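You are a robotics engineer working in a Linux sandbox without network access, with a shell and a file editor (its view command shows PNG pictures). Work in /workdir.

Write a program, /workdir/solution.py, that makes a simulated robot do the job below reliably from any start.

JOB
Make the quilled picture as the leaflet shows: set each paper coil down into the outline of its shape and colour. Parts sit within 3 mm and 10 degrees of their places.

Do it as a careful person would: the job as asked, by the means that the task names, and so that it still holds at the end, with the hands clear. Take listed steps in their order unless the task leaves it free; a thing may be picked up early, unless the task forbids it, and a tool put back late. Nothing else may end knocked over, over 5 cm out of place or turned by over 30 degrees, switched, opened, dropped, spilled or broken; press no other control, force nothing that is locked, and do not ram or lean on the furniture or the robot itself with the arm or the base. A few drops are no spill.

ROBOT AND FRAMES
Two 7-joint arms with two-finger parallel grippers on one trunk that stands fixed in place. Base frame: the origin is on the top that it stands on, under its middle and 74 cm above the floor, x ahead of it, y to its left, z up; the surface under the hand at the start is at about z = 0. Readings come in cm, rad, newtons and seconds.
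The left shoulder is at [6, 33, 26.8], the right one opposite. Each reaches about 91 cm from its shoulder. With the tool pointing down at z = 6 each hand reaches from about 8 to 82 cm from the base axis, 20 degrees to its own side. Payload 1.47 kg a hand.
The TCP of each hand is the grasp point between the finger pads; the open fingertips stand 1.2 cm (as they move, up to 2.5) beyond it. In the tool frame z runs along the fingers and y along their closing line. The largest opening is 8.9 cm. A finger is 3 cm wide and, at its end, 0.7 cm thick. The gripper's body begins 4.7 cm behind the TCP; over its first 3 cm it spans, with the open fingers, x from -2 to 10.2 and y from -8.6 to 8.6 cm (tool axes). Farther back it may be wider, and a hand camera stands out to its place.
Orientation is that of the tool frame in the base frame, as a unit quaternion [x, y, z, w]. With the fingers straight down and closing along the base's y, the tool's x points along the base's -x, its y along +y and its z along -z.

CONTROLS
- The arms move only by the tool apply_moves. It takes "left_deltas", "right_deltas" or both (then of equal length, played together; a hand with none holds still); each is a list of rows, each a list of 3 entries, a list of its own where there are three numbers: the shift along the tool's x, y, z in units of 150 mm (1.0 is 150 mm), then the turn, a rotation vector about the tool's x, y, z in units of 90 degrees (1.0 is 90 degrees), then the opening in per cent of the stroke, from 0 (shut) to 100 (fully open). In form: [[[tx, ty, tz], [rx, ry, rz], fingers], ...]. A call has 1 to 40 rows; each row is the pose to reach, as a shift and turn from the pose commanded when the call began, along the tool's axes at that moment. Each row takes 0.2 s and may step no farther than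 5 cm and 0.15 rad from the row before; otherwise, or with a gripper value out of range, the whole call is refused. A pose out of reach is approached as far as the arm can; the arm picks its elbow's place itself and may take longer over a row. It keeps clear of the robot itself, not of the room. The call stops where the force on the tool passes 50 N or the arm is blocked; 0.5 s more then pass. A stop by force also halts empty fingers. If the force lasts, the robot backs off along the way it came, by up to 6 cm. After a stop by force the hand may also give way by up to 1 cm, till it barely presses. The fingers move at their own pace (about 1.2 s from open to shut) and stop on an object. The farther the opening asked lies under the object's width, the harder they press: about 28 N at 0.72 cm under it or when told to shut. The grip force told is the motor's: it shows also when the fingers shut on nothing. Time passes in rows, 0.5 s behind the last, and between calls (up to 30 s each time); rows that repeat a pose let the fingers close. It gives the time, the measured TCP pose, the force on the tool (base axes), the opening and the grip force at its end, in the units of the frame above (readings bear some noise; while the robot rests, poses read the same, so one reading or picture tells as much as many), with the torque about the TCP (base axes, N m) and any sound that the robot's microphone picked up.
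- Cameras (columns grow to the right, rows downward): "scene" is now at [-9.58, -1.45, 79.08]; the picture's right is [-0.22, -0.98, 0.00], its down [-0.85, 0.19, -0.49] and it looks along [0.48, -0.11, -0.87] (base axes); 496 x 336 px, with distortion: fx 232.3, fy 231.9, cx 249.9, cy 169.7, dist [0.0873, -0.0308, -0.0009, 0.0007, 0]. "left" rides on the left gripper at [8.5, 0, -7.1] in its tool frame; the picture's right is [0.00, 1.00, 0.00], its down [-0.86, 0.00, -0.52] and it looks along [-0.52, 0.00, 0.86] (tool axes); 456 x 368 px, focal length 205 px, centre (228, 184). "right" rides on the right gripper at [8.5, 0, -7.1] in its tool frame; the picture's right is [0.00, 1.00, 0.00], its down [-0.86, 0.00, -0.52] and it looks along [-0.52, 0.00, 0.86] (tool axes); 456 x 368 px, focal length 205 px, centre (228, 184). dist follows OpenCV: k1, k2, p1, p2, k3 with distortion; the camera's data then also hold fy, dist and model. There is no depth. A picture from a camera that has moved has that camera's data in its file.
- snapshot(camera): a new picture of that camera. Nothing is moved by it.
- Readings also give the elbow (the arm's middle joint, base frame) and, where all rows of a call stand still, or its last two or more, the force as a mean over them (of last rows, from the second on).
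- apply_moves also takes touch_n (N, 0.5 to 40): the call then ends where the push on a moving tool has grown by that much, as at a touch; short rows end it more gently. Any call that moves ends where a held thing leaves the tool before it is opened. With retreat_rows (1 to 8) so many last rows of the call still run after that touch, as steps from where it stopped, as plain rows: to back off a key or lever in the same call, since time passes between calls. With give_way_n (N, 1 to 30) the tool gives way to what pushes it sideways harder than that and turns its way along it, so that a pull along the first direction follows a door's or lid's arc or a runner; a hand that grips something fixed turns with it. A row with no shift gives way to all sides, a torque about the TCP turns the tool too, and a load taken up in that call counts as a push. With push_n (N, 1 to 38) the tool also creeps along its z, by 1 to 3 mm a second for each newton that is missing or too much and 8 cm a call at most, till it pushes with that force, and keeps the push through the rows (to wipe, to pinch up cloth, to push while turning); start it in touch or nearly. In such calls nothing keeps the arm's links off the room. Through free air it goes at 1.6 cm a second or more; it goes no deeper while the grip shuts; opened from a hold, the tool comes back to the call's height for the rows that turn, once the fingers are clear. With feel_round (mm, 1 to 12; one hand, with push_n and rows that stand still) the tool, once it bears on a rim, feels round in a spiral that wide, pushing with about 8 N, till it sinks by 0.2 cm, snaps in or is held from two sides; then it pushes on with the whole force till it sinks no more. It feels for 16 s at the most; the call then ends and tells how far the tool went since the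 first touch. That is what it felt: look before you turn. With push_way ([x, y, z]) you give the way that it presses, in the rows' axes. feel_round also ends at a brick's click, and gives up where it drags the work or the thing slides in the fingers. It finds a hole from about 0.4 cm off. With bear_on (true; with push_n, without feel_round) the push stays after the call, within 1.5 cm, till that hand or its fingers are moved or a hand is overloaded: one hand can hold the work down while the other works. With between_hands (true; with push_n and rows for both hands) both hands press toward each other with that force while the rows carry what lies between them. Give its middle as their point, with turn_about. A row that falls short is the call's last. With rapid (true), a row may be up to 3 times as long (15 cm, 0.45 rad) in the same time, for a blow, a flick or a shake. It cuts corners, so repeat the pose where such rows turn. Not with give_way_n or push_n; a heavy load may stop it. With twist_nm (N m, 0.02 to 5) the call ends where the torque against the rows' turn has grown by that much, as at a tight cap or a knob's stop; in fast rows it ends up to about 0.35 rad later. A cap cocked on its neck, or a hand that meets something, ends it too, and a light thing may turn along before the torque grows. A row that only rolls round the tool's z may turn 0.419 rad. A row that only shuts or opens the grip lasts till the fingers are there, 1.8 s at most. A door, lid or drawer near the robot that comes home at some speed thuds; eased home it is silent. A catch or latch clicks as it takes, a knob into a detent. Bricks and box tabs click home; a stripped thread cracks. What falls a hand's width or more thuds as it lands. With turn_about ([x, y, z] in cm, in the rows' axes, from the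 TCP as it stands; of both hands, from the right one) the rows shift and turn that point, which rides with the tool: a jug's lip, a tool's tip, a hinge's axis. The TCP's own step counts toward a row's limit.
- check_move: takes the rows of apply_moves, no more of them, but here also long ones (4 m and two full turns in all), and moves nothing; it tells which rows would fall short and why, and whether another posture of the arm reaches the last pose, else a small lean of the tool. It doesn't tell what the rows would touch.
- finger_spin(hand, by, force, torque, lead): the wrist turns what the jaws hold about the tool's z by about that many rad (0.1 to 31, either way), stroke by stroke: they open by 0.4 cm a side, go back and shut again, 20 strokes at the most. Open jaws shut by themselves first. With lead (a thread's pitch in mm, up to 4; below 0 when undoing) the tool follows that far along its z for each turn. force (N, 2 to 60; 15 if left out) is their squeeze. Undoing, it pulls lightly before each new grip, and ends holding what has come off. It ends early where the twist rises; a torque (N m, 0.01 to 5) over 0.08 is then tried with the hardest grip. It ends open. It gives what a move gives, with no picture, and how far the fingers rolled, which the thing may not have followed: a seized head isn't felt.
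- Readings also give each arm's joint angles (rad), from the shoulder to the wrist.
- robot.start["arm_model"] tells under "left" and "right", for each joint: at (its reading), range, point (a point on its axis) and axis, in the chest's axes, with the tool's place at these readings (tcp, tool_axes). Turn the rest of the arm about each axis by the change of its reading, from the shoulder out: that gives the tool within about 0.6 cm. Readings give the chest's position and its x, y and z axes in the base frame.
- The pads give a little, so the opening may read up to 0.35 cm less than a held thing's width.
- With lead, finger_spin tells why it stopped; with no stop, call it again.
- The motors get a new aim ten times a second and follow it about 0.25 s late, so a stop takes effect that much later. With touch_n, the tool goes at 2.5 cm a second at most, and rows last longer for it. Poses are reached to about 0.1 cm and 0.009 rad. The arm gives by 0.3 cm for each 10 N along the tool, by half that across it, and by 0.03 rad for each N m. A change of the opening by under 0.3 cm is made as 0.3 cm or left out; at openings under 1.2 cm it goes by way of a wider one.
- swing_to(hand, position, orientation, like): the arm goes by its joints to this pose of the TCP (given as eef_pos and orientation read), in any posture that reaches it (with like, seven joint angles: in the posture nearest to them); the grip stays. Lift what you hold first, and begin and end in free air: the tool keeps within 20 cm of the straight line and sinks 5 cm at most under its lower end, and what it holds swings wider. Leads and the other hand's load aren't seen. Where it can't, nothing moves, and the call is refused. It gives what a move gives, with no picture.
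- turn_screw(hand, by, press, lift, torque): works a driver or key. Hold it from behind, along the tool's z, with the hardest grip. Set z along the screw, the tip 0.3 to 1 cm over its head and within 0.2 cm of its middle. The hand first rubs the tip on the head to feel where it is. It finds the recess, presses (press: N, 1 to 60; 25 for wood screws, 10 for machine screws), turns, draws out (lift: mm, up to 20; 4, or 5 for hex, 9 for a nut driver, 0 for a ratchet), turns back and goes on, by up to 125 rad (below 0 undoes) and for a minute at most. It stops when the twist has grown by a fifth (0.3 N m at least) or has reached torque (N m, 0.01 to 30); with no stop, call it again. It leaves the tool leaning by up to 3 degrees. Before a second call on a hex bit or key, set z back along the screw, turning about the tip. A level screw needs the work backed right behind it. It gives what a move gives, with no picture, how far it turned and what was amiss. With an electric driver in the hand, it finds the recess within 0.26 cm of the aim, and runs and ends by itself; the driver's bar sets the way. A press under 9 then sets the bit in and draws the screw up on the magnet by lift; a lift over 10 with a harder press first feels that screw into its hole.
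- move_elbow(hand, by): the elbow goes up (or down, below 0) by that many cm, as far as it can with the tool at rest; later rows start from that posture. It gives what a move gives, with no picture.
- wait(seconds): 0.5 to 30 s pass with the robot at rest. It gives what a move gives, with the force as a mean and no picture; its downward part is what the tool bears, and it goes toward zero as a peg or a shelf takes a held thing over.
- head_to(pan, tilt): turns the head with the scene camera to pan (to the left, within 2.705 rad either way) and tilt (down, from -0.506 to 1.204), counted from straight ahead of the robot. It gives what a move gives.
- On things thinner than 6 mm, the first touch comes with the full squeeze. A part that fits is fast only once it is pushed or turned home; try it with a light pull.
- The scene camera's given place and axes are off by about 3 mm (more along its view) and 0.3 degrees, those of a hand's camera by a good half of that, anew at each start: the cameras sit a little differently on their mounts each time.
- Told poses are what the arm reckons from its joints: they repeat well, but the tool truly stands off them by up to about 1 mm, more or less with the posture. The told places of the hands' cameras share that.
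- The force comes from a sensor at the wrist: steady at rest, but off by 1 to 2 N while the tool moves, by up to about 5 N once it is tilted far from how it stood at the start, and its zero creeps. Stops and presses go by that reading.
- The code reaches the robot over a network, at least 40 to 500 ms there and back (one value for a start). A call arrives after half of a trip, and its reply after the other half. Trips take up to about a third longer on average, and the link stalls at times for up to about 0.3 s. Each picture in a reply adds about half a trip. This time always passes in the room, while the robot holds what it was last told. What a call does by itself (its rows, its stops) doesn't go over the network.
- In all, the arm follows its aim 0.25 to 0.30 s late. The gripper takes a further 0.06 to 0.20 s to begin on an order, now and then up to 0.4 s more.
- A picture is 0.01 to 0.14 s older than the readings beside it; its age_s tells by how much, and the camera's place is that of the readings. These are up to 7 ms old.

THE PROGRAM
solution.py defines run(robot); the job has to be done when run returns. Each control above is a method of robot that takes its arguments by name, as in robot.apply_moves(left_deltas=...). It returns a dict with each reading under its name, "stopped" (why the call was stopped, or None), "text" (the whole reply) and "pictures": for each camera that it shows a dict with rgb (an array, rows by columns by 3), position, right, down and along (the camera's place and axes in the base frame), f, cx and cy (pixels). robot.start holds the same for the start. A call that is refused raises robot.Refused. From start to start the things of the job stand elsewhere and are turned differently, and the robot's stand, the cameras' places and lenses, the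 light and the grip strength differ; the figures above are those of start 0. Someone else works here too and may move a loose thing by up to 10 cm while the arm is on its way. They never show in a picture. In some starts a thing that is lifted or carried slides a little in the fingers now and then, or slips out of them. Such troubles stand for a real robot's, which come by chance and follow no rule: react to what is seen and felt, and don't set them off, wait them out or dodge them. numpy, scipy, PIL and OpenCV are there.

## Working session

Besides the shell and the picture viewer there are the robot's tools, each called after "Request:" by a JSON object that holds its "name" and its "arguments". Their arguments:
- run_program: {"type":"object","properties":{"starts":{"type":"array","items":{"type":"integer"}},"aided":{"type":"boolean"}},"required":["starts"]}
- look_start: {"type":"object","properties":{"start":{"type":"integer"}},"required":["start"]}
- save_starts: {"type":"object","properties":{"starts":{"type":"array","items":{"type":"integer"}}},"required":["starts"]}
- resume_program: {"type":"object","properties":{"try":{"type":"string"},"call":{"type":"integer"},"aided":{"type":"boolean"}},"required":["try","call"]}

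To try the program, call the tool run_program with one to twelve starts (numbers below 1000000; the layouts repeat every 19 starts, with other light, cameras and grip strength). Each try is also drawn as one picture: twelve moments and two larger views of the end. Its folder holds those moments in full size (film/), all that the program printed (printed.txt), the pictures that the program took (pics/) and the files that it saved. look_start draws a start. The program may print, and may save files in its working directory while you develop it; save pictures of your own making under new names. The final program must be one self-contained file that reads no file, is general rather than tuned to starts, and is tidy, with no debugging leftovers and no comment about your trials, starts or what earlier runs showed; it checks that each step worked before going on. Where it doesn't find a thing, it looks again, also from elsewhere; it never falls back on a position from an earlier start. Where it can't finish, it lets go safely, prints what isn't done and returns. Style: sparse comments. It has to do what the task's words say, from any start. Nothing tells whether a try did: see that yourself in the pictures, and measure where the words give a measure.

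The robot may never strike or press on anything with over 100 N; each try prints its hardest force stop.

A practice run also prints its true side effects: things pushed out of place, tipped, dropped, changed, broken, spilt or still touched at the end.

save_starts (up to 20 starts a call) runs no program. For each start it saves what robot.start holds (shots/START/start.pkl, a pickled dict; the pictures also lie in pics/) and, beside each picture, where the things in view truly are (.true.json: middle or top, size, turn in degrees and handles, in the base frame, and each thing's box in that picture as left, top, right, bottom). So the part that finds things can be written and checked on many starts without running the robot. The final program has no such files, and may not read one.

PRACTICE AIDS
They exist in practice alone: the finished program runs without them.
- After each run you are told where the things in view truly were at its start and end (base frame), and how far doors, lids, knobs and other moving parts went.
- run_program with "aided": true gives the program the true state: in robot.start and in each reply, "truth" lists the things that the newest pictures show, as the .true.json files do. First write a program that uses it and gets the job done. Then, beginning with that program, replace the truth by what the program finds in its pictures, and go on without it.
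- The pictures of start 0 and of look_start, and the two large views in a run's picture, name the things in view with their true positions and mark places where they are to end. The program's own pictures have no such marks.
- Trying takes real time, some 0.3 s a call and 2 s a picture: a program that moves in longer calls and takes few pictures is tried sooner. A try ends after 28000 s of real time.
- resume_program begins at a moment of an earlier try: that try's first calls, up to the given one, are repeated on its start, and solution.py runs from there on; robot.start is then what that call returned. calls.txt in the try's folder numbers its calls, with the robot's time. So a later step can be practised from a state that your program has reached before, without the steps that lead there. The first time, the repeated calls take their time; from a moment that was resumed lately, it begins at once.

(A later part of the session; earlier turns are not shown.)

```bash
open('/workdir/src/b_vision.py','w').write(s)
E
cat > t12.py <<'E'
from lib import *
import time
S=pickle.load(open('scene19.pkl','rb'))
class R: pass
for s in map(int,sys.argv[1:]) if sys.argv[1:] else range(19):
    st=pickle.load(open(f'shots/{s}/start.pkl','rb')); b,w,tr=S[s]; tb=truth(s)[0]; b=flat(tb['centre'][0],tb['centre'][1],0,math.radians(tb['yaw']))
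    T=Table(b,tr); T.coils=[Coil(*true_pose(t)) for t in truth(s)[1:]]
    r=R(); r.start=st; H=[Hand(r,x,T) for x in ('left','right')]; t0=time.time(); out=[]
    for step in LEAFLET_STEPS:
        while (cs:=[c for c in T.coils if c.colour in step]):
            P=Planner(T); g,direct=P.grasp(cs,H)
            if g is None: out.append('NONE '+str([(c.colour,c.pose[:2,3]) for c in cs])); [T.coils.remove(c) for c in cs]; break
            T.coils.remove(g.coil)
            for h in H: h.parked=h is not g.hand
            note=f"{g.coil.colour}:{g.hand.side[0]} c{g.cost:.1f} w{g.width:.1f}+{g.opening-g.width:.1f} x{g.hold[0,3]:.1f} lean{math.degrees(lean(g.tool)):.0f} turn{math.degrees(g.hand.turn(g.tool)):.0f}"
            if not direct:
                g.hand.pose=g.tool; g.hand.width=g.width; g.hand.hold=Hold(g.coil.colour,g.hold,False,None); t1=time.time()
                tool=Planner(T).spot(g.hand,H); c=Coil(g.coil.colour,standing(tool@g.hold)); g.hand.hold=None; g.hand.pose=tool
                g,direct=Planner(T).grasp([c],H)
                out.append('RELAY '+note+f' to {tool[:2,3].round()} lean{math.degrees(lean(tool)):.0f} {direct} {time.time()-t1:.1f}s'); P=Planner(T)
            t=P.target(g.hand,g.coil.colour,g.hold,g.width,g.tool); T.filled.add(t.outline); g.hand.pose=raised(b@t.rest@inverse(g.hold),3)
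            if g.cost>6 or t.cost>8: out.append(note+f' t{t.cost:.1f}')
    print(s,round(time.time()-t0,1),' | '.join(out))
E
python3 t12.py
```

```text
0 7.8 RELAY yellow:r c15.0 w4.2+1.1 x0.0 lean0 turn83 to [ 41. -26.] lean0 True 0.2s | RELAY blue:r c10.1 w3.3+1.1 x-0.1 lean14 turn-3 to [ 28. -27.] lean14 True 6.7s
1 1.9 RELAY green:l c5.3 w1.8+1.3 x0.0 lean8 turn-73 to [28. 30.] lean2 True 0.7s | RELAY blue:r c11.1 w2.1+1.4 x-1.2 lean22 turn152 to [ 26. -13.] lean20 True 0.2s
2 12.2 RELAY green:l c5.3 w1.8+1.3 x-0.1 lean10 turn145 to [21. 16.] lean8 True 0.5s | RELAY blue:r c2.2 w2.1+1.1 x0.2 lean16 turn1 to [ 27. -24.] lean16 True 8.5s | RELAY pink:r c4.1 w1.6+1.3 x-0.0 lean6 turn103 to [ 28. -26.] lean1 True 1.5s
3 1.3 RELAY orange:r c15.6 w4.2+1.1 x0.5 lean0 turn-80 to [ 43. -13.] lean0 True 0.1s | RELAY green:l c6.5 w1.8+1.4 x-0.0 lean10 turn110 to [27. 28.] lean3 True 0.5s
4 4.5 RELAY orange:r c4.2 w2.0+1.3 x0.0 lean6 turn-84 to [ 26. -17.] lean1 True 0.1s | RELAY green:l c17.2 w1.7+1.3 x0.6 lean18 turn-72 to [26. 26.] lean6 True 1.7s | RELAY blue:r c6.9 w2.1+1.3 x0.7 lean18 turn21 to [ 20. -15.] lean17 True 1.5s
5 3.6 RELAY green:l c3.6 w1.8+1.2 x-0.1 lean6 turn134 to [25. 20.] lean4 True 0.2s | RELAY blue:r c11.8 w2.1+1.2 x1.1 lean10 turn40 to [ 25. -24.] lean8 True 2.5s
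6 1.6 RELAY orange:r c15.0 w4.2+1.1 x0.0 lean0 turn-79 to [ 44. -18.] lean0 True 0.1s | RELAY green:l c4.6 w1.8+1.3 x-0.1 lean8 turn125 to [26. 23.] lean5 True 0.4s | RELAY blue:r c2.1 w2.1+1.2 x0.2 lean16 turn11 to [ 24. -17.] lean16 True 0.2s
7 0.5 
8 1.9 yellow:l c8.1 w2.0+0.6 x0.5 lean0 turn102 t1.9 | RELAY green:l c6.5 w1.8+1.4 x0.0 lean10 turn-70 to [27. 28.] lean3 True 0.8s | RELAY blue:r c2.4 w2.1+1.2 x0.1 lean6 turn36 to [ 25. -17.] lean5 True 0.2s
9 1.5 RELAY green:l c7.0 w1.8+1.4 x-0.6 lean10 turn110 to [27. 27.] lean4 True 0.5s | RELAY blue:r c3.0 w2.1+1.2 x0.1 lean6 turn-46 to [ 26. -17.] lean4 True 0.2s
10 3.3 RELAY yellow:r c4.2 w2.0+1.3 x0.0 lean6 turn-90 to [ 39. -31.] lean0 True 0.2s | RELAY pink:r c2.3 w1.6+1.2 x0.0 lean4 turn-57 to [ 29. -34.] lean2 True 2.2s
11 4.5 RELAY orange:r c6.3 w2.0+1.1 x0.0 lean0 turn145 to [ 37. -26.] lean0 True 0.1s | RELAY blue:r c4.0 w2.1+1.3 x0.1 lean8 turn45 to [ 28. -29.] lean6 True 3.6s
12 7.1 RELAY orange:r c2.8 w2.0+1.2 x-0.0 lean4 turn93 to [ 20. -14.] lean0 True 0.3s | RELAY green:l c15.7 w4.2+1.2 x1.2 lean18 turn16 to [27. 28.] lean17 True 5.9s | NONE [('blue', array([ 16.567, -30.524]))]
13 0.8 RELAY green:l c1.8 w1.8+1.2 x0.0 lean4 turn-41 to [25. 18.] lean3 True 0.1s
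14 2.6 RELAY blue:r c4.8 w2.1+1.3 x0.1 lean8 turn59 to [ 28. -28.] lean4 True 1.7s
15 3.3 RELAY yellow:l c12.5 w4.2+0.6 x0.0 lean0 turn-65 to [42. 17.] lean0 True 0.1s | RELAY green:l c1.9 w1.8+1.2 x0.0 lean4 turn-42 to [25. 19.] lean3 True 0.1s | RELAY blue:r c11.1 w2.1+1.2 x0.1 lean10 turn-61 to [ 27. -27.] lean5 True 2.1s
16 11.4 RELAY orange:r c3.4 w2.0+1.2 x0.0 lean6 turn-55 to [ 28. -28.] lean3 True 0.1s | RELAY green:l c5.2 w1.8+1.3 x0.6 lean12 turn-34 to [22. 18.] lean10 True 0.9s | RELAY blue:r c10.3 w3.3+1.1 x0.2 lean12 turn0 to [ 28. -24.] lean12 True 9.2s
17 0.7 RELAY orange:r c15.0 w4.2+1.1 x0.0 lean0 turn81 to [ 43. -33.] lean0 True 0.1s
18 9.2 RELAY blue:r c8.2 w2.1+1.1 x0.1 lean10 turn-10 to [ 29. -36.] lean10 True 8.5s
```

```bash
cd /workdir && ls && wc -l src/*.py && cat build.py && cat dev_tail.py && cat devlog.py
```

```text
ba.pkl
ba.py
base.py
build.py
cal0.pkl
dev.py
dev_tail.py
devlog.py
exp1.py
exp2.py
explore1.py
explore2.py
explore3.py
explore4.py
explore5.py
geo.py
kin.py
lib.py
pics
runs
scene19.pkl
shots
slid.pkl
solution.py
src
src_v1
start0
t1.py
t10.py
t11.py
t12.py
t13.py
t14.py
t15.py
t16.py
t17.py
t18.py
t19.py
t2.py
t20.py
t21.py
t22.py
t23.py
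t24.py
t25.py
t26.py
t3.py
t4.py
t5.py
t6.py
t7.py
t8.py
t9.py
v
  174 src/a_kit.py
  371 src/b_vision.py
  149 src/c_spot.py
  150 src/d_table.py
  209 src/e_hand.py
  194 src/f_plan.py
  376 src/g_job.py
 1623 total
import sys,glob
s=''.join(open(f).read().rstrip('\n')+'\n\n\n' for f in sorted(glob.glob('/workdir/src/[a-z]_*.py'))).rstrip('\n')+'\n'
for f in sys.argv[1:]: s+='\n\n'+open(f).read()
open('/workdir/solution.py','w').write(s); compile(s,'solution.py','exec'); print(len(s.splitlines()),'lines')
def _truth(robot,colour,p):
    for n,kw,r in robot.log[::-1]:
        ts=[t for t in r.get('truth',[]) if t['name'].startswith(colour) and np.hypot(*(np.array(t['centre'][:2])-p[:2]))<3]
        if r.get('truth') is not None and n=='snapshot': return [(t['centre'],t['yaw'],t['tilt']) for t in ts]
def _trace(cls,name,fmt):
    f=getattr(cls,name)
    def g(self,*a,**k):
        r=f(self,*a,**k); m=fmt(self,r,*a,**k)
        if m: print(f'[{len(ROBOT.log)-1} {ROBOT.t:.0f}s] {name}',m)
        return r
    setattr(cls,name,g)
def _prep(j,r):
    T=j.table; s=f'board {T.board[:2,3]} {math.degrees(heading(T.board)):.1f} tray {T.tray[:2,3]} {math.degrees(heading(T.tray)):.1f} coils {len(T.coils)} '+' '.join(f'{c.colour[:2]}({c.pose[0,3]:.0f},{c.pose[1,3]:.0f})'+('L' if lean(c.pose)>.5 else '') for c in T.coils)
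    ROBOT.cal={h.side:(h.white,h.correction) for h in j.hands}; ROBOT.cal['table']=(T.board,T.tray); pickle.dump(ROBOT.cal,open('cal.pkl','wb'))
    return s+''.join(f'\n    {h.side} {twist(h.correction)*10} {h.white}' for h in j.hands)
_trace(Job,'prepare',_prep)
_trace(Job,'grip',lambda j,r,g:f"{r} {g.hand.side} {g.coil.colour} at {g.coil.pose[:3,3]} sc {g.coil.score:.2f} cost {g.cost:.1f} lean {math.degrees(lean(g.tool)):.0f} turn {math.degrees(g.hand.turn(g.tool)):.0f} w {g.width:.2f}/{g.hand.width:.2f} F {g.hand.squeeze}"+(f" exact {g.hand.hold.exact} d {twist(inverse(g.hold)@g.hand.hold.pose)*10}" if r else ''))
_trace(Job,'set_down',lambda j,r,h:f"{h.side} {h.pose[:3,3]}")
_trace(Job,'search',lambda j,r,c:f"{c} {r}")
_trace(Job,'still_holds',lambda j,r,h:'' if r else f"LOST {h.pose[:3,3]}")
_trace(Hand,'could_travel',lambda h,r,*a:f"{r} "+('' if r else ROBOT.log[-1][2]['text'][:300]))
_trace(Hand,'travel',lambda h,r,e:'' if r else f"SHORT {h.side} {e[:3,3]} {h.pose[:3,3]} {ROBOT.log[-1][2]['text'][:200]!r}")
_run=run
def run(robot):
    global ROBOT
    ROBOT=Logged(robot)
    try: _run(ROBOT)
    finally: ROBOT.save(); print('calls',{n:sum(l[0]==n for l in ROBOT.log) for n in {l[0] for l in ROBOT.log}})
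import pickle
np.set_printoptions(precision=2,suppress=True,linewidth=200)
class Logged:
    def __init__(s,robot): s._r=robot; s.start=robot.start; s.Refused=robot.Refused; s.log=[('start',{},robot.start)]; s.t=0
    def __getattr__(s,n):
        def f(**kw):
            r=getattr(s._r,n)(**kw); s.log.append((n,kw,r)); s.t=r.get('time',s.t)
            if r.get('stopped') and 'as was asked' not in str(r['stopped']): print('   STOP',len(s.log)-1,n,r['stopped'])
            return r
        return f
    def save(s): pickle.dump(s.log,open('log.pkl','wb'))
```

```bash
cd /workdir && cat src/a_kit.py src/b_vision.py
```

```text
"""Makes the quilled picture: each coil is picked up, lined up by the hand camera and set into its outline.

Lengths are in cm and angles in rad. Poses are 4 x 4 matrices in the base frame unless named otherwise.
"""
import contextlib
import copy
import itertools
import math
from collections import Counter, namedtuple
from functools import lru_cache

import cv2
import numpy as np
from scipy.spatial.transform import Rotation

# ---------------------------------------------------------------- the kit

Kind = namedtuple('Kind', 'form length width tint')
KINDS = {
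    'brown': Kind('round', 2.28, 2.28, (0.457, 0.31, 0.233)),
    'orange': Kind('petal', 4.2, 2.0, (0.59, 0.289, 0.121)),
    'yellow': Kind('petal', 4.2, 2.0, (0.493, 0.40, 0.107)),
    'green': Kind('leaf', 4.2, 1.8, (0.26, 0.497, 0.243)),
    'purple': Kind('oval', 3.36, 1.28, (0.31, 0.215, 0.475)),
    'blue': Kind('wing', 3.35, 2.1, (0.16, 0.275, 0.565)),
    'pink': Kind('wing', 2.55, 1.6, (0.453, 0.224, 0.323)),
    'red': Kind('round', 1.68, 1.68, (0.625, 0.18, 0.195)),
}
LEAFLET_STEPS = (('brown',), ('orange',), ('yellow',), ('green',), ('purple',), ('pink', 'blue'), ('red',))

# Outlines in the board's frame: colour, centre of the widest part, and direction away from the point (degrees).
OUTLINES = [('brown', -4.825, 1.95, 0.0)] + [
    (('orange', 'yellow')[k % 2], -4.825 + 5.05 * math.cos(math.radians(22.5 + 45 * k)),
     1.95 + 5.05 * math.sin(math.radians(22.5 + 45 * k)), 22.5 + 45 * k) for k in range(8)] + [
    ('green', -7.71, -6.65, -15.0), ('green', -1.71, -6.65, 15.0), ('purple', 6.576, 3.962, 75.0),
    ('blue', 3.866, 6.47, 137.2), ('blue', 10.177, 4.796, 12.9), ('pink', 3.59, 2.692, -157.2),
    ('pink', 8.536, 1.374, -52.8), ('red', 3.99, -4.04, 0.0), ('red', 7.29, -3.235, 0.0), ('red', 9.99, -5.435, 0.0)]

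COIL_HEIGHT = 1.6
BOARD_SIZE, FRAME_WIDTH = (26.8, 20.8), 1.4
CANVAS_Z, RIM_Z = 2.1, 2.7
RIM_OFFSET, RIM_HALF = 0.165, 0.115
TRAY_SIZE, TRAY_RIM_WIDTH = (29.8, 79.0), 0.7
MAT_Z, TRAY_RIM_Z = 0.5, 1.5
GREY, CANVAS, RIM, FRAME, WOOD = ((0.333, 0.333, 0.333), (0.344, 0.338, 0.318), (0.43, 0.355, 0.215),
                                  (0.44, 0.313, 0.247), (0.395, 0.343, 0.262))


# ---------------------------------------------------------------- geometry

def wrap(angle):
    return (angle + math.pi) % (2 * math.pi) - math.pi


def unit(v):
    v = np.asarray(v, float)
    return v / (np.linalg.norm(v, axis=-1, keepdims=True) + 1e-9)


def rigid(shift=(0, 0, 0), turn=(0, 0, 0)):
    T = np.eye(4)
    T[:3, :3] = cv2.Rodrigues(np.array(turn, float))[0]
    T[:3, 3] = shift
    return T


def flat(x, y, z, yaw):
    return rigid((x, y, z), (0, 0, yaw))


def raised(T, height):
    return rigid((0, 0, height)) @ T


def inverse(T):
    return np.linalg.inv(T)


def carry(T, points):
    return np.asarray(points, float) @ T[:3, :3].T + T[:3, 3]


def twist(T):
    return np.r_[T[:3, 3], Rotation.from_matrix(T[:3, :3]).as_rotvec()]


def heading(T):
    return math.atan2(T[1, 0], T[0, 0])


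def lean(T):
    return math.acos(min(1.0, abs(T[2, 2])))


def apart(A, B):
    return float(np.linalg.norm(A[:2, 3] - B[:2, 3]))


def at_height(points, z):
    return np.c_[points[:, :2], np.full(len(points), z)]


def box(x0, x1, y0, y1, z0, z1):
    return np.array([(x, y, z) for z in (z0, z1) for x, y in ((x0, y0), (x1, y0), (x1, y1), (x0, y1))], float)


@lru_cache(maxsize=None)
def contour(colour, grow=0.0, count=0):
    """Points and normals round a coil's shape, about the centre of its widest part: corners, or evenly spaced."""
    form, length, width, _ = KINDS[colour]
    t = np.linspace(0, 1, 401)
    if form == 'leaf':
        x = length * (t - 0.5)
        radius = (length ** 2 + width ** 2) / (4 * width)
        side = np.c_[x, np.sqrt(radius ** 2 - x ** 2) - radius + width / 2]
    elif form in ('petal', 'wing'):
        r, reach = width / 2, length - width / 2
        tangent = np.array([-r / reach, math.sqrt(1 - (r / reach) ** 2)])
        bulge = 0.28 * t * (1 - t) * (form == 'petal')
        side = np.vstack([r * np.c_[np.cos(np.pi * t), np.sin(np.pi * t)],
                          np.outer(1 - t, [-reach, 0]) + np.outer(r * t + bulge, tangent)])
    else:
        side = np.c_[length / 2 * np.cos(np.pi * t), width / 2 * np.sin(np.pi * t)]
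    shape = np.vstack([side, side * [1, -1]])
    a = np.linspace(0, 2 * np.pi, 720 if count else 72, endpoint=False)
    normals = np.c_[np.cos(a), np.sin(a)]
    points = shape[(normals @ shape.T).argmax(1)] + grow * normals
    if count:
        ring = np.c_[points, normals][np.r_[:len(a), 0]]
        arc = np.r_[0, np.cumsum(np.linalg.norm(np.diff(ring[:, :2], axis=0), axis=1) + 1e-9)]
        ring = np.stack([np.interp((np.arange(count) + 0.5) * arc[-1] / count, arc, c) for c in ring.T], 1)
        points, normals = ring[:, :2], unit(ring[:, 2:])
    return at_height(points, 0), at_height(normals, 0)


@lru_cache(maxsize=None)
def prism(colour):
    ring = contour(colour)[0]
    return np.vstack([at_height(ring, -COIL_HEIGHT / 2), at_height(ring, COIL_HEIGHT / 2)])


def seat(index):
    """Pose of a coil that sits in its outline, in the board's frame."""
    _, x, y, degrees = OUTLINES[index]
    return flat(x, y, CANVAS_Z + COIL_HEIGHT / 2, math.radians(degrees))


@lru_cache(maxsize=None)
def rim_lines():
    """Points along the middle of every rim's top, with their normals, in the board's frame."""
    points, normals = [], []
    for index, (colour, *_) in enumerate(OUTLINES):
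        ring, out = contour(colour, RIM_OFFSET, int(8 + 8 * KINDS[colour].length))
        points.append(at_height(carry(seat(index), ring), RIM_Z))
        normals.append(out @ seat(index)[:3, :3].T)
    return np.vstack(points), np.vstack(normals)


CAMERA_MOUNT = rigid((8.51, 0, -7.035), (-0.4262, -0.4262, 1.5285))


def fingertip(opening):
    """How far the fingertips stand beyond the TCP."""
    return 2.48 - 1.28 * (max(opening - 1, 0) / 7.87) ** 2.8


def finger_boxes(opening):
    """The pads, the thicker roots and the links of both fingers, in the tool frame."""
    tip, half = fingertip(opening), opening / 2
    sizes = ((1.5, 0.0, 0.7, 0.0, 3.8), (1.5, 0.4, 1.3, 1.5, 4.0), (1.8, 0.0, 2.6, 3.2, 6.0), (1.8, 0.0, 6.0, 5.0, 8.0))
    return [box(-x, x, side * (half + y0), side * (half + y1), tip - z0, tip - z1)
            for x, y0, y1, z0, z1 in sizes for side in (1, -1)]


# ---------------------------------------------------------------- pictures

def camera_pose(picture):
    axes = np.array([picture['right'], picture['down'], picture['along']], float).T
    T = rigid(picture['position'])
    T[:3, :3] = Rotation.from_matrix(axes).as_matrix()
    return T


class View:
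    """A pinhole picture in units of the mat's colour, with the camera's pose and, on a hand, the tool's."""

    def __init__(self, picture, white, correction=np.eye(4), opening=None):
        rgb = np.asarray(picture['rgb'])
        self.f = float(picture['f'])
        self.centre = np.array([picture['cx'] - 0.5, picture['cy'] - 0.5])
        if picture.get('dist') is not None:
            lens = np.array([[self.f, 0, self.centre[0]], [0, picture.get('fy', self.f), self.centre[1]], [0, 0, 1]])
            ideal = lens.copy()
            ideal[1, 1] = self.f
            rgb = cv2.undistort(rgb, lens, np.array(picture['dist'], float), None, ideal)
        self.raw = rgb.astype(np.float32)
        self.image = self.raw / np.float32(white)
        self.told = camera_pose(picture)
        self.camera = self.told @ correction
        self.tool = None
        self.fits = {}
        self.hand = np.zeros(rgb.shape[:2], np.uint8)
        if opening is not None:
            self.tool = self.told @ inverse(CAMERA_MOUNT)
            self.hand[330:] = 1
            self.paint(self.hand, [carry(self.tool, b) for b in finger_boxes(opening)])

    def from_tool(self):
        """The same picture with everything counted in the tool's frame."""
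        view = copy.copy(self)
        view.camera, view.tool = inverse(self.tool) @ self.camera, np.eye(4)
        return view

    def project(self, points, camera=None):
        camera = self.camera if camera is None else camera
        q = (points - camera[:3, 3]) @ camera[:3, :3]
        return self.centre + self.f * q[..., :2] / np.maximum(q[..., 2:], 0.5)

    def ground(self, pixels, z):
        rays = np.c_[(np.reshape(pixels, (-1, 2)) - self.centre) / self.f, np.ones(np.size(pixels) // 2)]
        rays = rays @ self.camera[:3, :3].T
        return self.camera[:3, 3] + rays * ((z - self.camera[2, 3]) / np.minimum(rays[:, 2:], -0.02))

    def sample(self, pixels, image=None):
        image = self.image if image is None else image
        grid = pixels.reshape(-1, pixels.shape[-2], 2).astype(np.float32)
        values = cv2.remap(image, grid, None, cv2.INTER_LINEAR, borderMode=cv2.BORDER_REPLICATE)
        return values.reshape(pixels.shape[:-1] + image.shape[2:])

    def paint(self, mask, solids, origin=(0, 0)):
        for solid in solids:
            pixels = np.clip(self.project(solid) - origin, -2000, 2000)
            cv2.fillConvexPoly(mask, cv2.convexHull(np.round(pixels * 16).astype(np.int32)), 1, shift=4)
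        return mask

    def cover(self, solids=(), margin=2):
        """Mask of what the hand and the given solids hide."""
        mask = self.paint(self.hand.copy(), solids)
        return cv2.dilate(mask, np.ones((2 * margin + 1,) * 2, np.uint8))

    def clear(self, pixels, mask, border=4):
        rows, cols = mask.shape
        u, v = np.round(np.clip(pixels, -1, 1e4)).astype(int).T
        inside = (u >= border) & (u < cols - border) & (v >= border) & (v < rows - border)
        return inside & (mask[v.clip(0, rows - 1), u.clip(0, cols - 1)] == 0)

    def top_view(self, frame, half, cell, z):
        """The plane z seen from above; columns run along the frame's x and rows along its y."""
        xs, ys = (np.arange(-round(h / cell), round(h / cell) + 1) * cell for h in half)
        grid = np.stack(np.broadcast_arrays(xs[None], ys[:, None], z), -1)
        pixels = self.project(carry(frame, grid))
        seen = self.clear(pixels.reshape(-1, 2), self.hand, 1).reshape(grid.shape[:2])
        return self.sample(pixels), seen

    def evidence(self, colour):
        """For each pixel, from -1 to 1, whether it has this coil colour rather than another colour of the scene."""
        if not self.fits:
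            smooth = cv2.GaussianBlur(self.image, (0, 0), 0.6)
            tints = {name: kind.tint for name, kind in KINDS.items()} | dict(enumerate((GREY, CANVAS, WOOD, RIM)))
            self.fits.update({name: likeness(smooth, tint, 0.05, 0.012) for name, tint in tints.items()})
        own, rival = self.fits[colour], np.max([fit for name, fit in self.fits.items() if name != colour], 0)
        return (own - rival) / (own + rival + 0.02)


def likeness(colours, tint, spread, noise=0.025):
    """Near 1 where a colour is the tint in any light; very dark colours fit every tint."""
    along = colours @ unit(tint).astype(np.float32)
    off = np.maximum((colours ** 2).sum(-1) - along ** 2, 0)
    return np.exp(-0.5 * off / (spread * np.abs(along) + noise) ** 2)


def robust_fit(residuals, sigmas, start=None, steps=4):
    """Least squares over pixel residuals with outliers weighted down and the parameters tied to zero by sigmas."""
    sigmas = np.asarray(sigmas, float)
    x = np.zeros(len(sigmas)) if start is None else start.copy()
    for step in range(steps):
        r = residuals(x)
        J = np.stack([(residuals(x + 1e-4 * e) - r) / 1e-4 for e in np.eye(len(x))], 1)
        scale = max(0.45, 1.5 * np.median(np.abs(r)))
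        w = 1 / (1 + (r / scale) ** 2) / max(1.0, scale)
        x -= np.linalg.solve(J.T @ (J * w[:, None]) + np.diag(sigmas ** -2), J.T @ (w * r) + x / sigmas ** 2)
    return x


def peak(scores, offsets):
    rows = np.arange(len(scores))
    k = scores.argmax(1).clip(1, len(offsets) - 2)
    before, best, after = scores[rows, k - 1], scores[rows, k], scores[rows, k + 1]
    fraction = np.clip(0.5 * (before - after) / np.minimum(before - 2 * best + after, -1e-9), -1, 1)
    return offsets[k] + fraction * (offsets[1] - offsets[0]), best


# ---------------------------------------------------------------- board and tray

def opponent(image):
    total = image.sum(-1) + 0.1
    return np.stack([(image[..., 0] - image[..., 1]) / total, (image[..., 1] - image[..., 2]) / total,
                     0.15 * np.log(total)], -1).astype(np.float32)


@lru_cache(maxsize=None)
def board_pattern(cell):
    half = np.array(BOARD_SIZE) / 2
    size = int(round(np.hypot(*half) / 0.05))
    image = np.zeros((2 * size + 1, 2 * size + 1, 3), np.float32)

    def fill(points, tint, level):
        cv2.fillConvexPoly(image, np.round(points[:, :2] / 0.05 + size).astype(np.int32), [c * level for c in tint])
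    for inset, tint, level in ((0, FRAME, 1.1), (FRAME_WIDTH, CANVAS, 3.4)):
        x, y = half - inset
        fill(box(-x, x, -y, y, 0, 0)[:4], tint, level)
    for index, (colour, *_) in enumerate(OUTLINES):
        fill(carry(seat(index), contour(colour, 0.3)[0]), RIM, 2.0)
        fill(carry(seat(index), contour(colour)[0]), KINDS[colour].tint, 1.7)
    return cv2.GaussianBlur(image, (0, 0), 0.7 * cell / 0.05), size


def search_board(view, around, reach, cell, yaws):
    """The board's pose that best matches its whole pattern, and the match from 0 to 1."""
    pattern, size = board_pattern(cell)
    nx, ny = (int(s / 2 / cell) for s in BOARD_SIZE)
    grid = np.stack(np.meshgrid(np.arange(-nx, nx + 1), np.arange(-ny, ny + 1)), -1) * cell / 0.05 + size
    template = opponent(cv2.remap(pattern, grid.astype(np.float32), None, cv2.INTER_LINEAR))
    best = (flat(around[0], around[1], 0, 0), -1.0)
    for yaw in yaws:
        frame = flat(around[0], around[1], 0, yaw)
        top, seen = view.top_view(frame, (nx * cell + reach, ny * cell + reach), cell, RIM_Z - 0.2)
        if not seen.any():
            continue
        top = opponent(top)
        top[~seen] = top[seen].mean(0)
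        scores = cv2.matchTemplate(top, template, cv2.TM_CCOEFF_NORMED)
        _, score, _, place = cv2.minMaxLoc(scores)
        if score > best[1]:
            x, y = (np.array(place) - (np.array(scores.shape[::-1]) - 1) / 2) * cell
            best = (frame @ rigid((x, y, 0)), score)
    return best


def fan(board, degrees, step):
    return heading(board) + np.radians(np.arange(-degrees, degrees + 0.1, step))


def track_board(view, board):
    """The board's pose in a close picture, sought near its last known one and, failing that, farther afield."""
    found, match = search_board(view, board[:2, 3], 2.5, 0.15, fan(board, 3, 1))
    if match < 0.6:
        rough, _ = search_board(view, board[:2, 3], 13, 0.3, fan(board, 45, 3))
        found, _ = max((found, match), search_board(view, rough[:2, 3], 1.0, 0.15, fan(rough, 3, 1)), key=lambda f: f[1])
    return found


def canvas_white(view, board):
    """The picture's value of a neutral grey, judged from the bare canvas."""
    spots = [(x, y, CANVAS_Z) for x in np.arange(1.8, 11, 0.5) for y in (-0.6, -1.1, -1.6)]
    spots += [(x, y, CANVAS_Z) for x in (1.4, 1.9) for y in np.arange(-8, 8, 0.5)]
    pixels = view.project(carry(board, spots))
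    pixels = pixels[view.clear(pixels, view.hand)]
    if len(pixels) < 10:
        return None
    values = view.sample(pixels, view.raw)
    lit = values[(values.sum(1) >= np.percentile(values.sum(1), 30)) & (values.max(1) < 250)]
    return np.median(lit if len(lit) > 5 else values, 0) / (3.5 * np.array(CANVAS))


def rim_matches(view, board, mask, reach):
    """Where the rims' tops show near their expected places: model points, pixels, normals and the count looked for."""
    points, normals = rim_lines()
    world, out = carry(board, points), normals @ board[:3, :3].T
    pixels = view.project(world)
    along = unit(view.project(world + 0.01 * np.cross((0, 0, 1), out)) - pixels)
    across = np.c_[along[:, 1], -along[:, 0]]
    half = np.abs(((view.project(world + RIM_HALF * out) - pixels) * across).sum(1))
    keep = view.clear(pixels, mask, 8) & (half > 0.95)
    points, pixels, across, half = points[keep], pixels[keep], across[keep], half[keep, None]
    if not len(points):
        return points, pixels, across, 0
    offsets = np.arange(-reach, reach + 0.01, 0.25)

    def colours(shift):
        return view.sample(pixels[:, None] + across[:, None] * (offsets + shift)[..., None])
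    middle, left, right = colours(0 * half), colours(-half - 0.8), colours(half + 0.8)
    steps = np.linalg.norm(colours(0.8 - half) - left, axis=-1) * np.linalg.norm(colours(half - 0.8) - right, axis=-1)
    brighter = middle.sum(-1) > np.minimum(left.sum(-1), right.sum(-1))
    shift, score = peak(np.sqrt(steps) * likeness(middle, RIM, 0.06) * brighter, offsets)
    found = score > 0.04
    return points[found], (pixels + across * shift[:, None])[found], across[found], len(points)


def misfit(view, T, match, camera=None):
    points, pixels, normals = match[:3]
    return ((view.project(carry(T, points), camera) - pixels) * normals).sum(1)


def fit_board(view, guess, solids=(), reaches=(5, 2.5, 1.5)):
    """Refines the board's pose in one picture; also gives the share of the visible rims that agree with it."""
    mask = view.cover(solids, 3)
    x = np.zeros(6)
    for reach in reaches:
        match = rim_matches(view, guess @ rigid(x[:3], x[3:]), mask, reach)
        if len(match[0]) < 30:
            return guess, 0.0
        x = robust_fit(lambda x: misfit(view, guess @ rigid(x[:3], x[3:]), match),
                       (1, 1, 0.08, 0.004, 0.004, 0.1), x)
    board = guess @ rigid(x[:3], x[3:])
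    return board, (np.abs(misfit(view, board, match)) < 0.6).sum() / match[3]


def level(board):
    return flat(board[0, 3], board[1, 3], 0, heading(board))


def fit_mount(views, boards):
    """The error of a hand camera's told pose, from pictures of the board taken at several turns of the wrist."""
    matches = [rim_matches(v, b, v.cover((), 3), 1.5) for v, b in zip(views, boards)]
    start = level(boards[0])

    def residuals(x):
        board, correction = start @ flat(x[6], x[7], 0, x[8]), rigid(x[:3], x[3:6])
        return np.concatenate([misfit(v, board, m, v.told @ correction) for v, m in zip(views, matches)])
    x = robust_fit(residuals, (0.2, 0.2, 0.2, 0.002, 0.001, 0.001, 2, 2, 0.1), steps=10)
    return rigid(x[:3], x[3:6]), start @ flat(x[6], x[7], 0, x[8])


def greyness(image):
    return likeness(image, GREY, 0.05) - likeness(image, WOOD, 0.07)


def search_tray(view, board):
    cell, reach = 0.3, 14.0
    nx, ny = (int(s / 2 / cell) for s in TRAY_SIZE)
    template = np.full((2 * ny + 17, 2 * nx + 17), -1, np.float32)
    template[8:-8, 8:-8] = 0
    template[9:-9, 9:-9] = 1
    template[17:-17, 17:-17] = 0
    best = (None, -np.inf)
    for yaw in np.radians(np.arange(-20, 20.1, 1)):
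        frame = flat(board[0, 3], board[1, 3], 0, yaw)
        top, seen = view.top_view(frame, ((nx + 8) * cell + reach, (ny + 8) * cell + reach), cell, 1.0)
        scores = cv2.matchTemplate((greyness(top) * seen).astype(np.float32), template, cv2.TM_CCORR)
        _, score, _, place = cv2.minMaxLoc(scores)
        if score > best[1]:
            x, y = (np.array(place) - (np.array(scores.shape[::-1]) - 1) / 2) * cell
            best = (frame @ rigid((x, y, 0)), score)
    return best[0]


def fit_tray(views, guess):
    """Refines the tray's pose on the line where the grey mat meets its wooden rim."""
    hx, hy = np.array(TRAY_SIZE) / 2
    sides = [((s * hx, y, 0), (s, 0, 0)) for s in (1, -1) for y in np.arange(1 - hy, hy, 1.0)]
    sides += [((x, s * hy, 0), (0, s, 0)) for s in (1, -1) for x in np.arange(1 - hx, hx, 1.0)]
    points, normals = np.array(sides).transpose(1, 0, 2)
    offsets = np.arange(-1.6, 1.61, 0.05)
    rows = []
    for view in views:
        eye = carry(inverse(guess), view.camera[:3, 3])
        line = points.copy()
        line[:, 2] = np.where(((eye - points) * normals).sum(1) > 0, TRAY_RIM_Z, MAT_Z)
        pixels = view.project(carry(guess, line[:, None] + normals[:, None] * offsets[:, None]))
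        keep = view.clear(pixels[:, 0], view.hand) & view.clear(pixels[:, -1], view.hand)
        keep &= np.linalg.norm(pixels[:, 0] - pixels[:, -1], axis=1) > 12
        if keep.any():
            grey = greyness(view.sample(pixels[keep]))
            step = np.r_[np.ones(8), 0, -np.ones(8)][None] / 8
            shift, score = peak(cv2.filter2D(grey, -1, step)[:, 8:-8], offsets[8:-8])
            rows.append(np.c_[(line[keep] + normals[keep] * shift[:, None]), line[keep], normals[keep]][score > 0.7])
    rows = np.vstack(rows) if rows else np.zeros((0, 9))
    if len(rows) < 20:
        return guess
    x = robust_fit(lambda x: 5 * ((carry(flat(x[0], x[1], 0, x[2]), rows[:, 3:6]) - rows[:, :3]) * rows[:, 6:]).sum(1),
                   (0.5, 0.5, 0.01), steps=8)
    return guess @ flat(x[0], x[1], 0, x[2])


# ---------------------------------------------------------------- coils

def silhouette(view, colour, T):
    """Model points along the edge of a coil's image, with their pixels and outward normals."""
    corners = prism(colour)
    pixels = view.project(carry(T, corners))
    ring = cv2.convexHull(pixels.astype(np.float32), returnPoints=False)[:, 0]
    ring = np.r_[ring, ring[0]]
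    sides = np.diff(pixels[ring], axis=0)
    arc = np.r_[0, np.cumsum(np.linalg.norm(sides, axis=1))]
    count = int(np.clip(arc[-1] / 1.5, 16, 160))
    stations = (np.arange(count) + 0.5) * arc[-1] / count
    points = np.stack([np.interp(stations, arc, c) for c in corners[ring].T], 1)
    sides = unit(sides[np.searchsorted(arc, stations).clip(1, len(sides)) - 1])
    return points, view.project(carry(T, points)), np.c_[sides[:, 1], -sides[:, 0]]


def edge_matches(view, colour, T, mask, reach):
    """Where the coil's edge shows near its expected place: model points, pixels, normals and the count looked for."""
    points, pixels, normals = silhouette(view, colour, T)
    keep = view.clear(pixels, mask)
    points, pixels, normals = points[keep], pixels[keep], normals[keep]
    if not len(points):
        return points, pixels, normals, 0
    offsets = np.arange(-reach - 2.5, reach + 2.51, 0.5)
    profile = view.sample(pixels[:, None] + normals[:, None] * offsets[:, None])
    n = len(offsets) - 10
    inner = sum(profile[:, k:k + n] for k in (1, 2, 3)) / 3
    outer = sum(profile[:, k:k + n] for k in (7, 8, 9)) / 3
    tint = KINDS[colour].tint
    contrast = np.linalg.norm(inner - outer, axis=-1) / (np.linalg.norm(inner + outer, axis=-1) + 0.15)
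    score = np.sqrt(contrast) * likeness(inner, tint, 0.09) * (1 - 0.85 * likeness(outer, tint, 0.06))
    shift, best = peak(score, offsets[5:-5])
    window = np.arange(-2.5, 2.51, 0.5)
    for _ in range(2):
        profile = view.sample(pixels[:, None] + normals[:, None] * (shift[:, None] + window)[..., None])
        inner, outer = profile[:, :3].mean(1), profile[:, -3:].mean(1)
        share = ((profile - outer[:, None]) * (inner - outer)[:, None]).sum(-1)
        share /= ((inner - outer) ** 2).sum(-1)[:, None] + 1e-6
        shift = shift + np.clip(share[:, 2:-2].clip(0, 1).sum(1) * 0.5 - 1.75, -0.7, 0.7)
    found = best > 0.12
    return points[found], (pixels + normals * shift[:, None])[found], normals[found], len(points)


LEVEL = (1, 1, 0.01, 1e-4, 1e-4, 0.5)
FREE = (1, 1, 1, 0.5, 0.5, 0.5)


def nudged(T, x):
    """A pose shifted by x[:3] and turned about its own origin by x[3:6], both along the outer axes."""
    return rigid(T[:3, 3] + x[:3], x[3:6]) @ rigid(-T[:3, 3]) @ T


def fit_coil(views, colour, guess, sigmas, solids=(), reaches=(5, 3, 1.5, 1.5)):
    """Refines a coil's pose on its edge in the pictures; also gives the share of the visible edge that agrees."""
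    masks = [view.cover(solids) for view in views]
    sigmas, x = np.r_[sigmas, 0.08], np.zeros(7)
    if KINDS[colour].form == 'round' and lean(guess) < 0.1:
        sigmas[5] = 1e-4

    def residuals(x):
        return np.concatenate([misfit(v, nudged(guess, x), m) + x[6] for v, m in zip(views, matches)])
    for reach in reaches:
        matches = [edge_matches(v, colour, nudged(guess, x), m, reach) for v, m in zip(views, masks)]
        if sum(len(m[0]) for m in matches) < 10:
            return guess, 0.0
        x = robust_fit(residuals, sigmas, x, 3)
    return nudged(guess, x), (np.abs(residuals(x)) < 0.8).sum() / sum(m[3] for m in matches)
```

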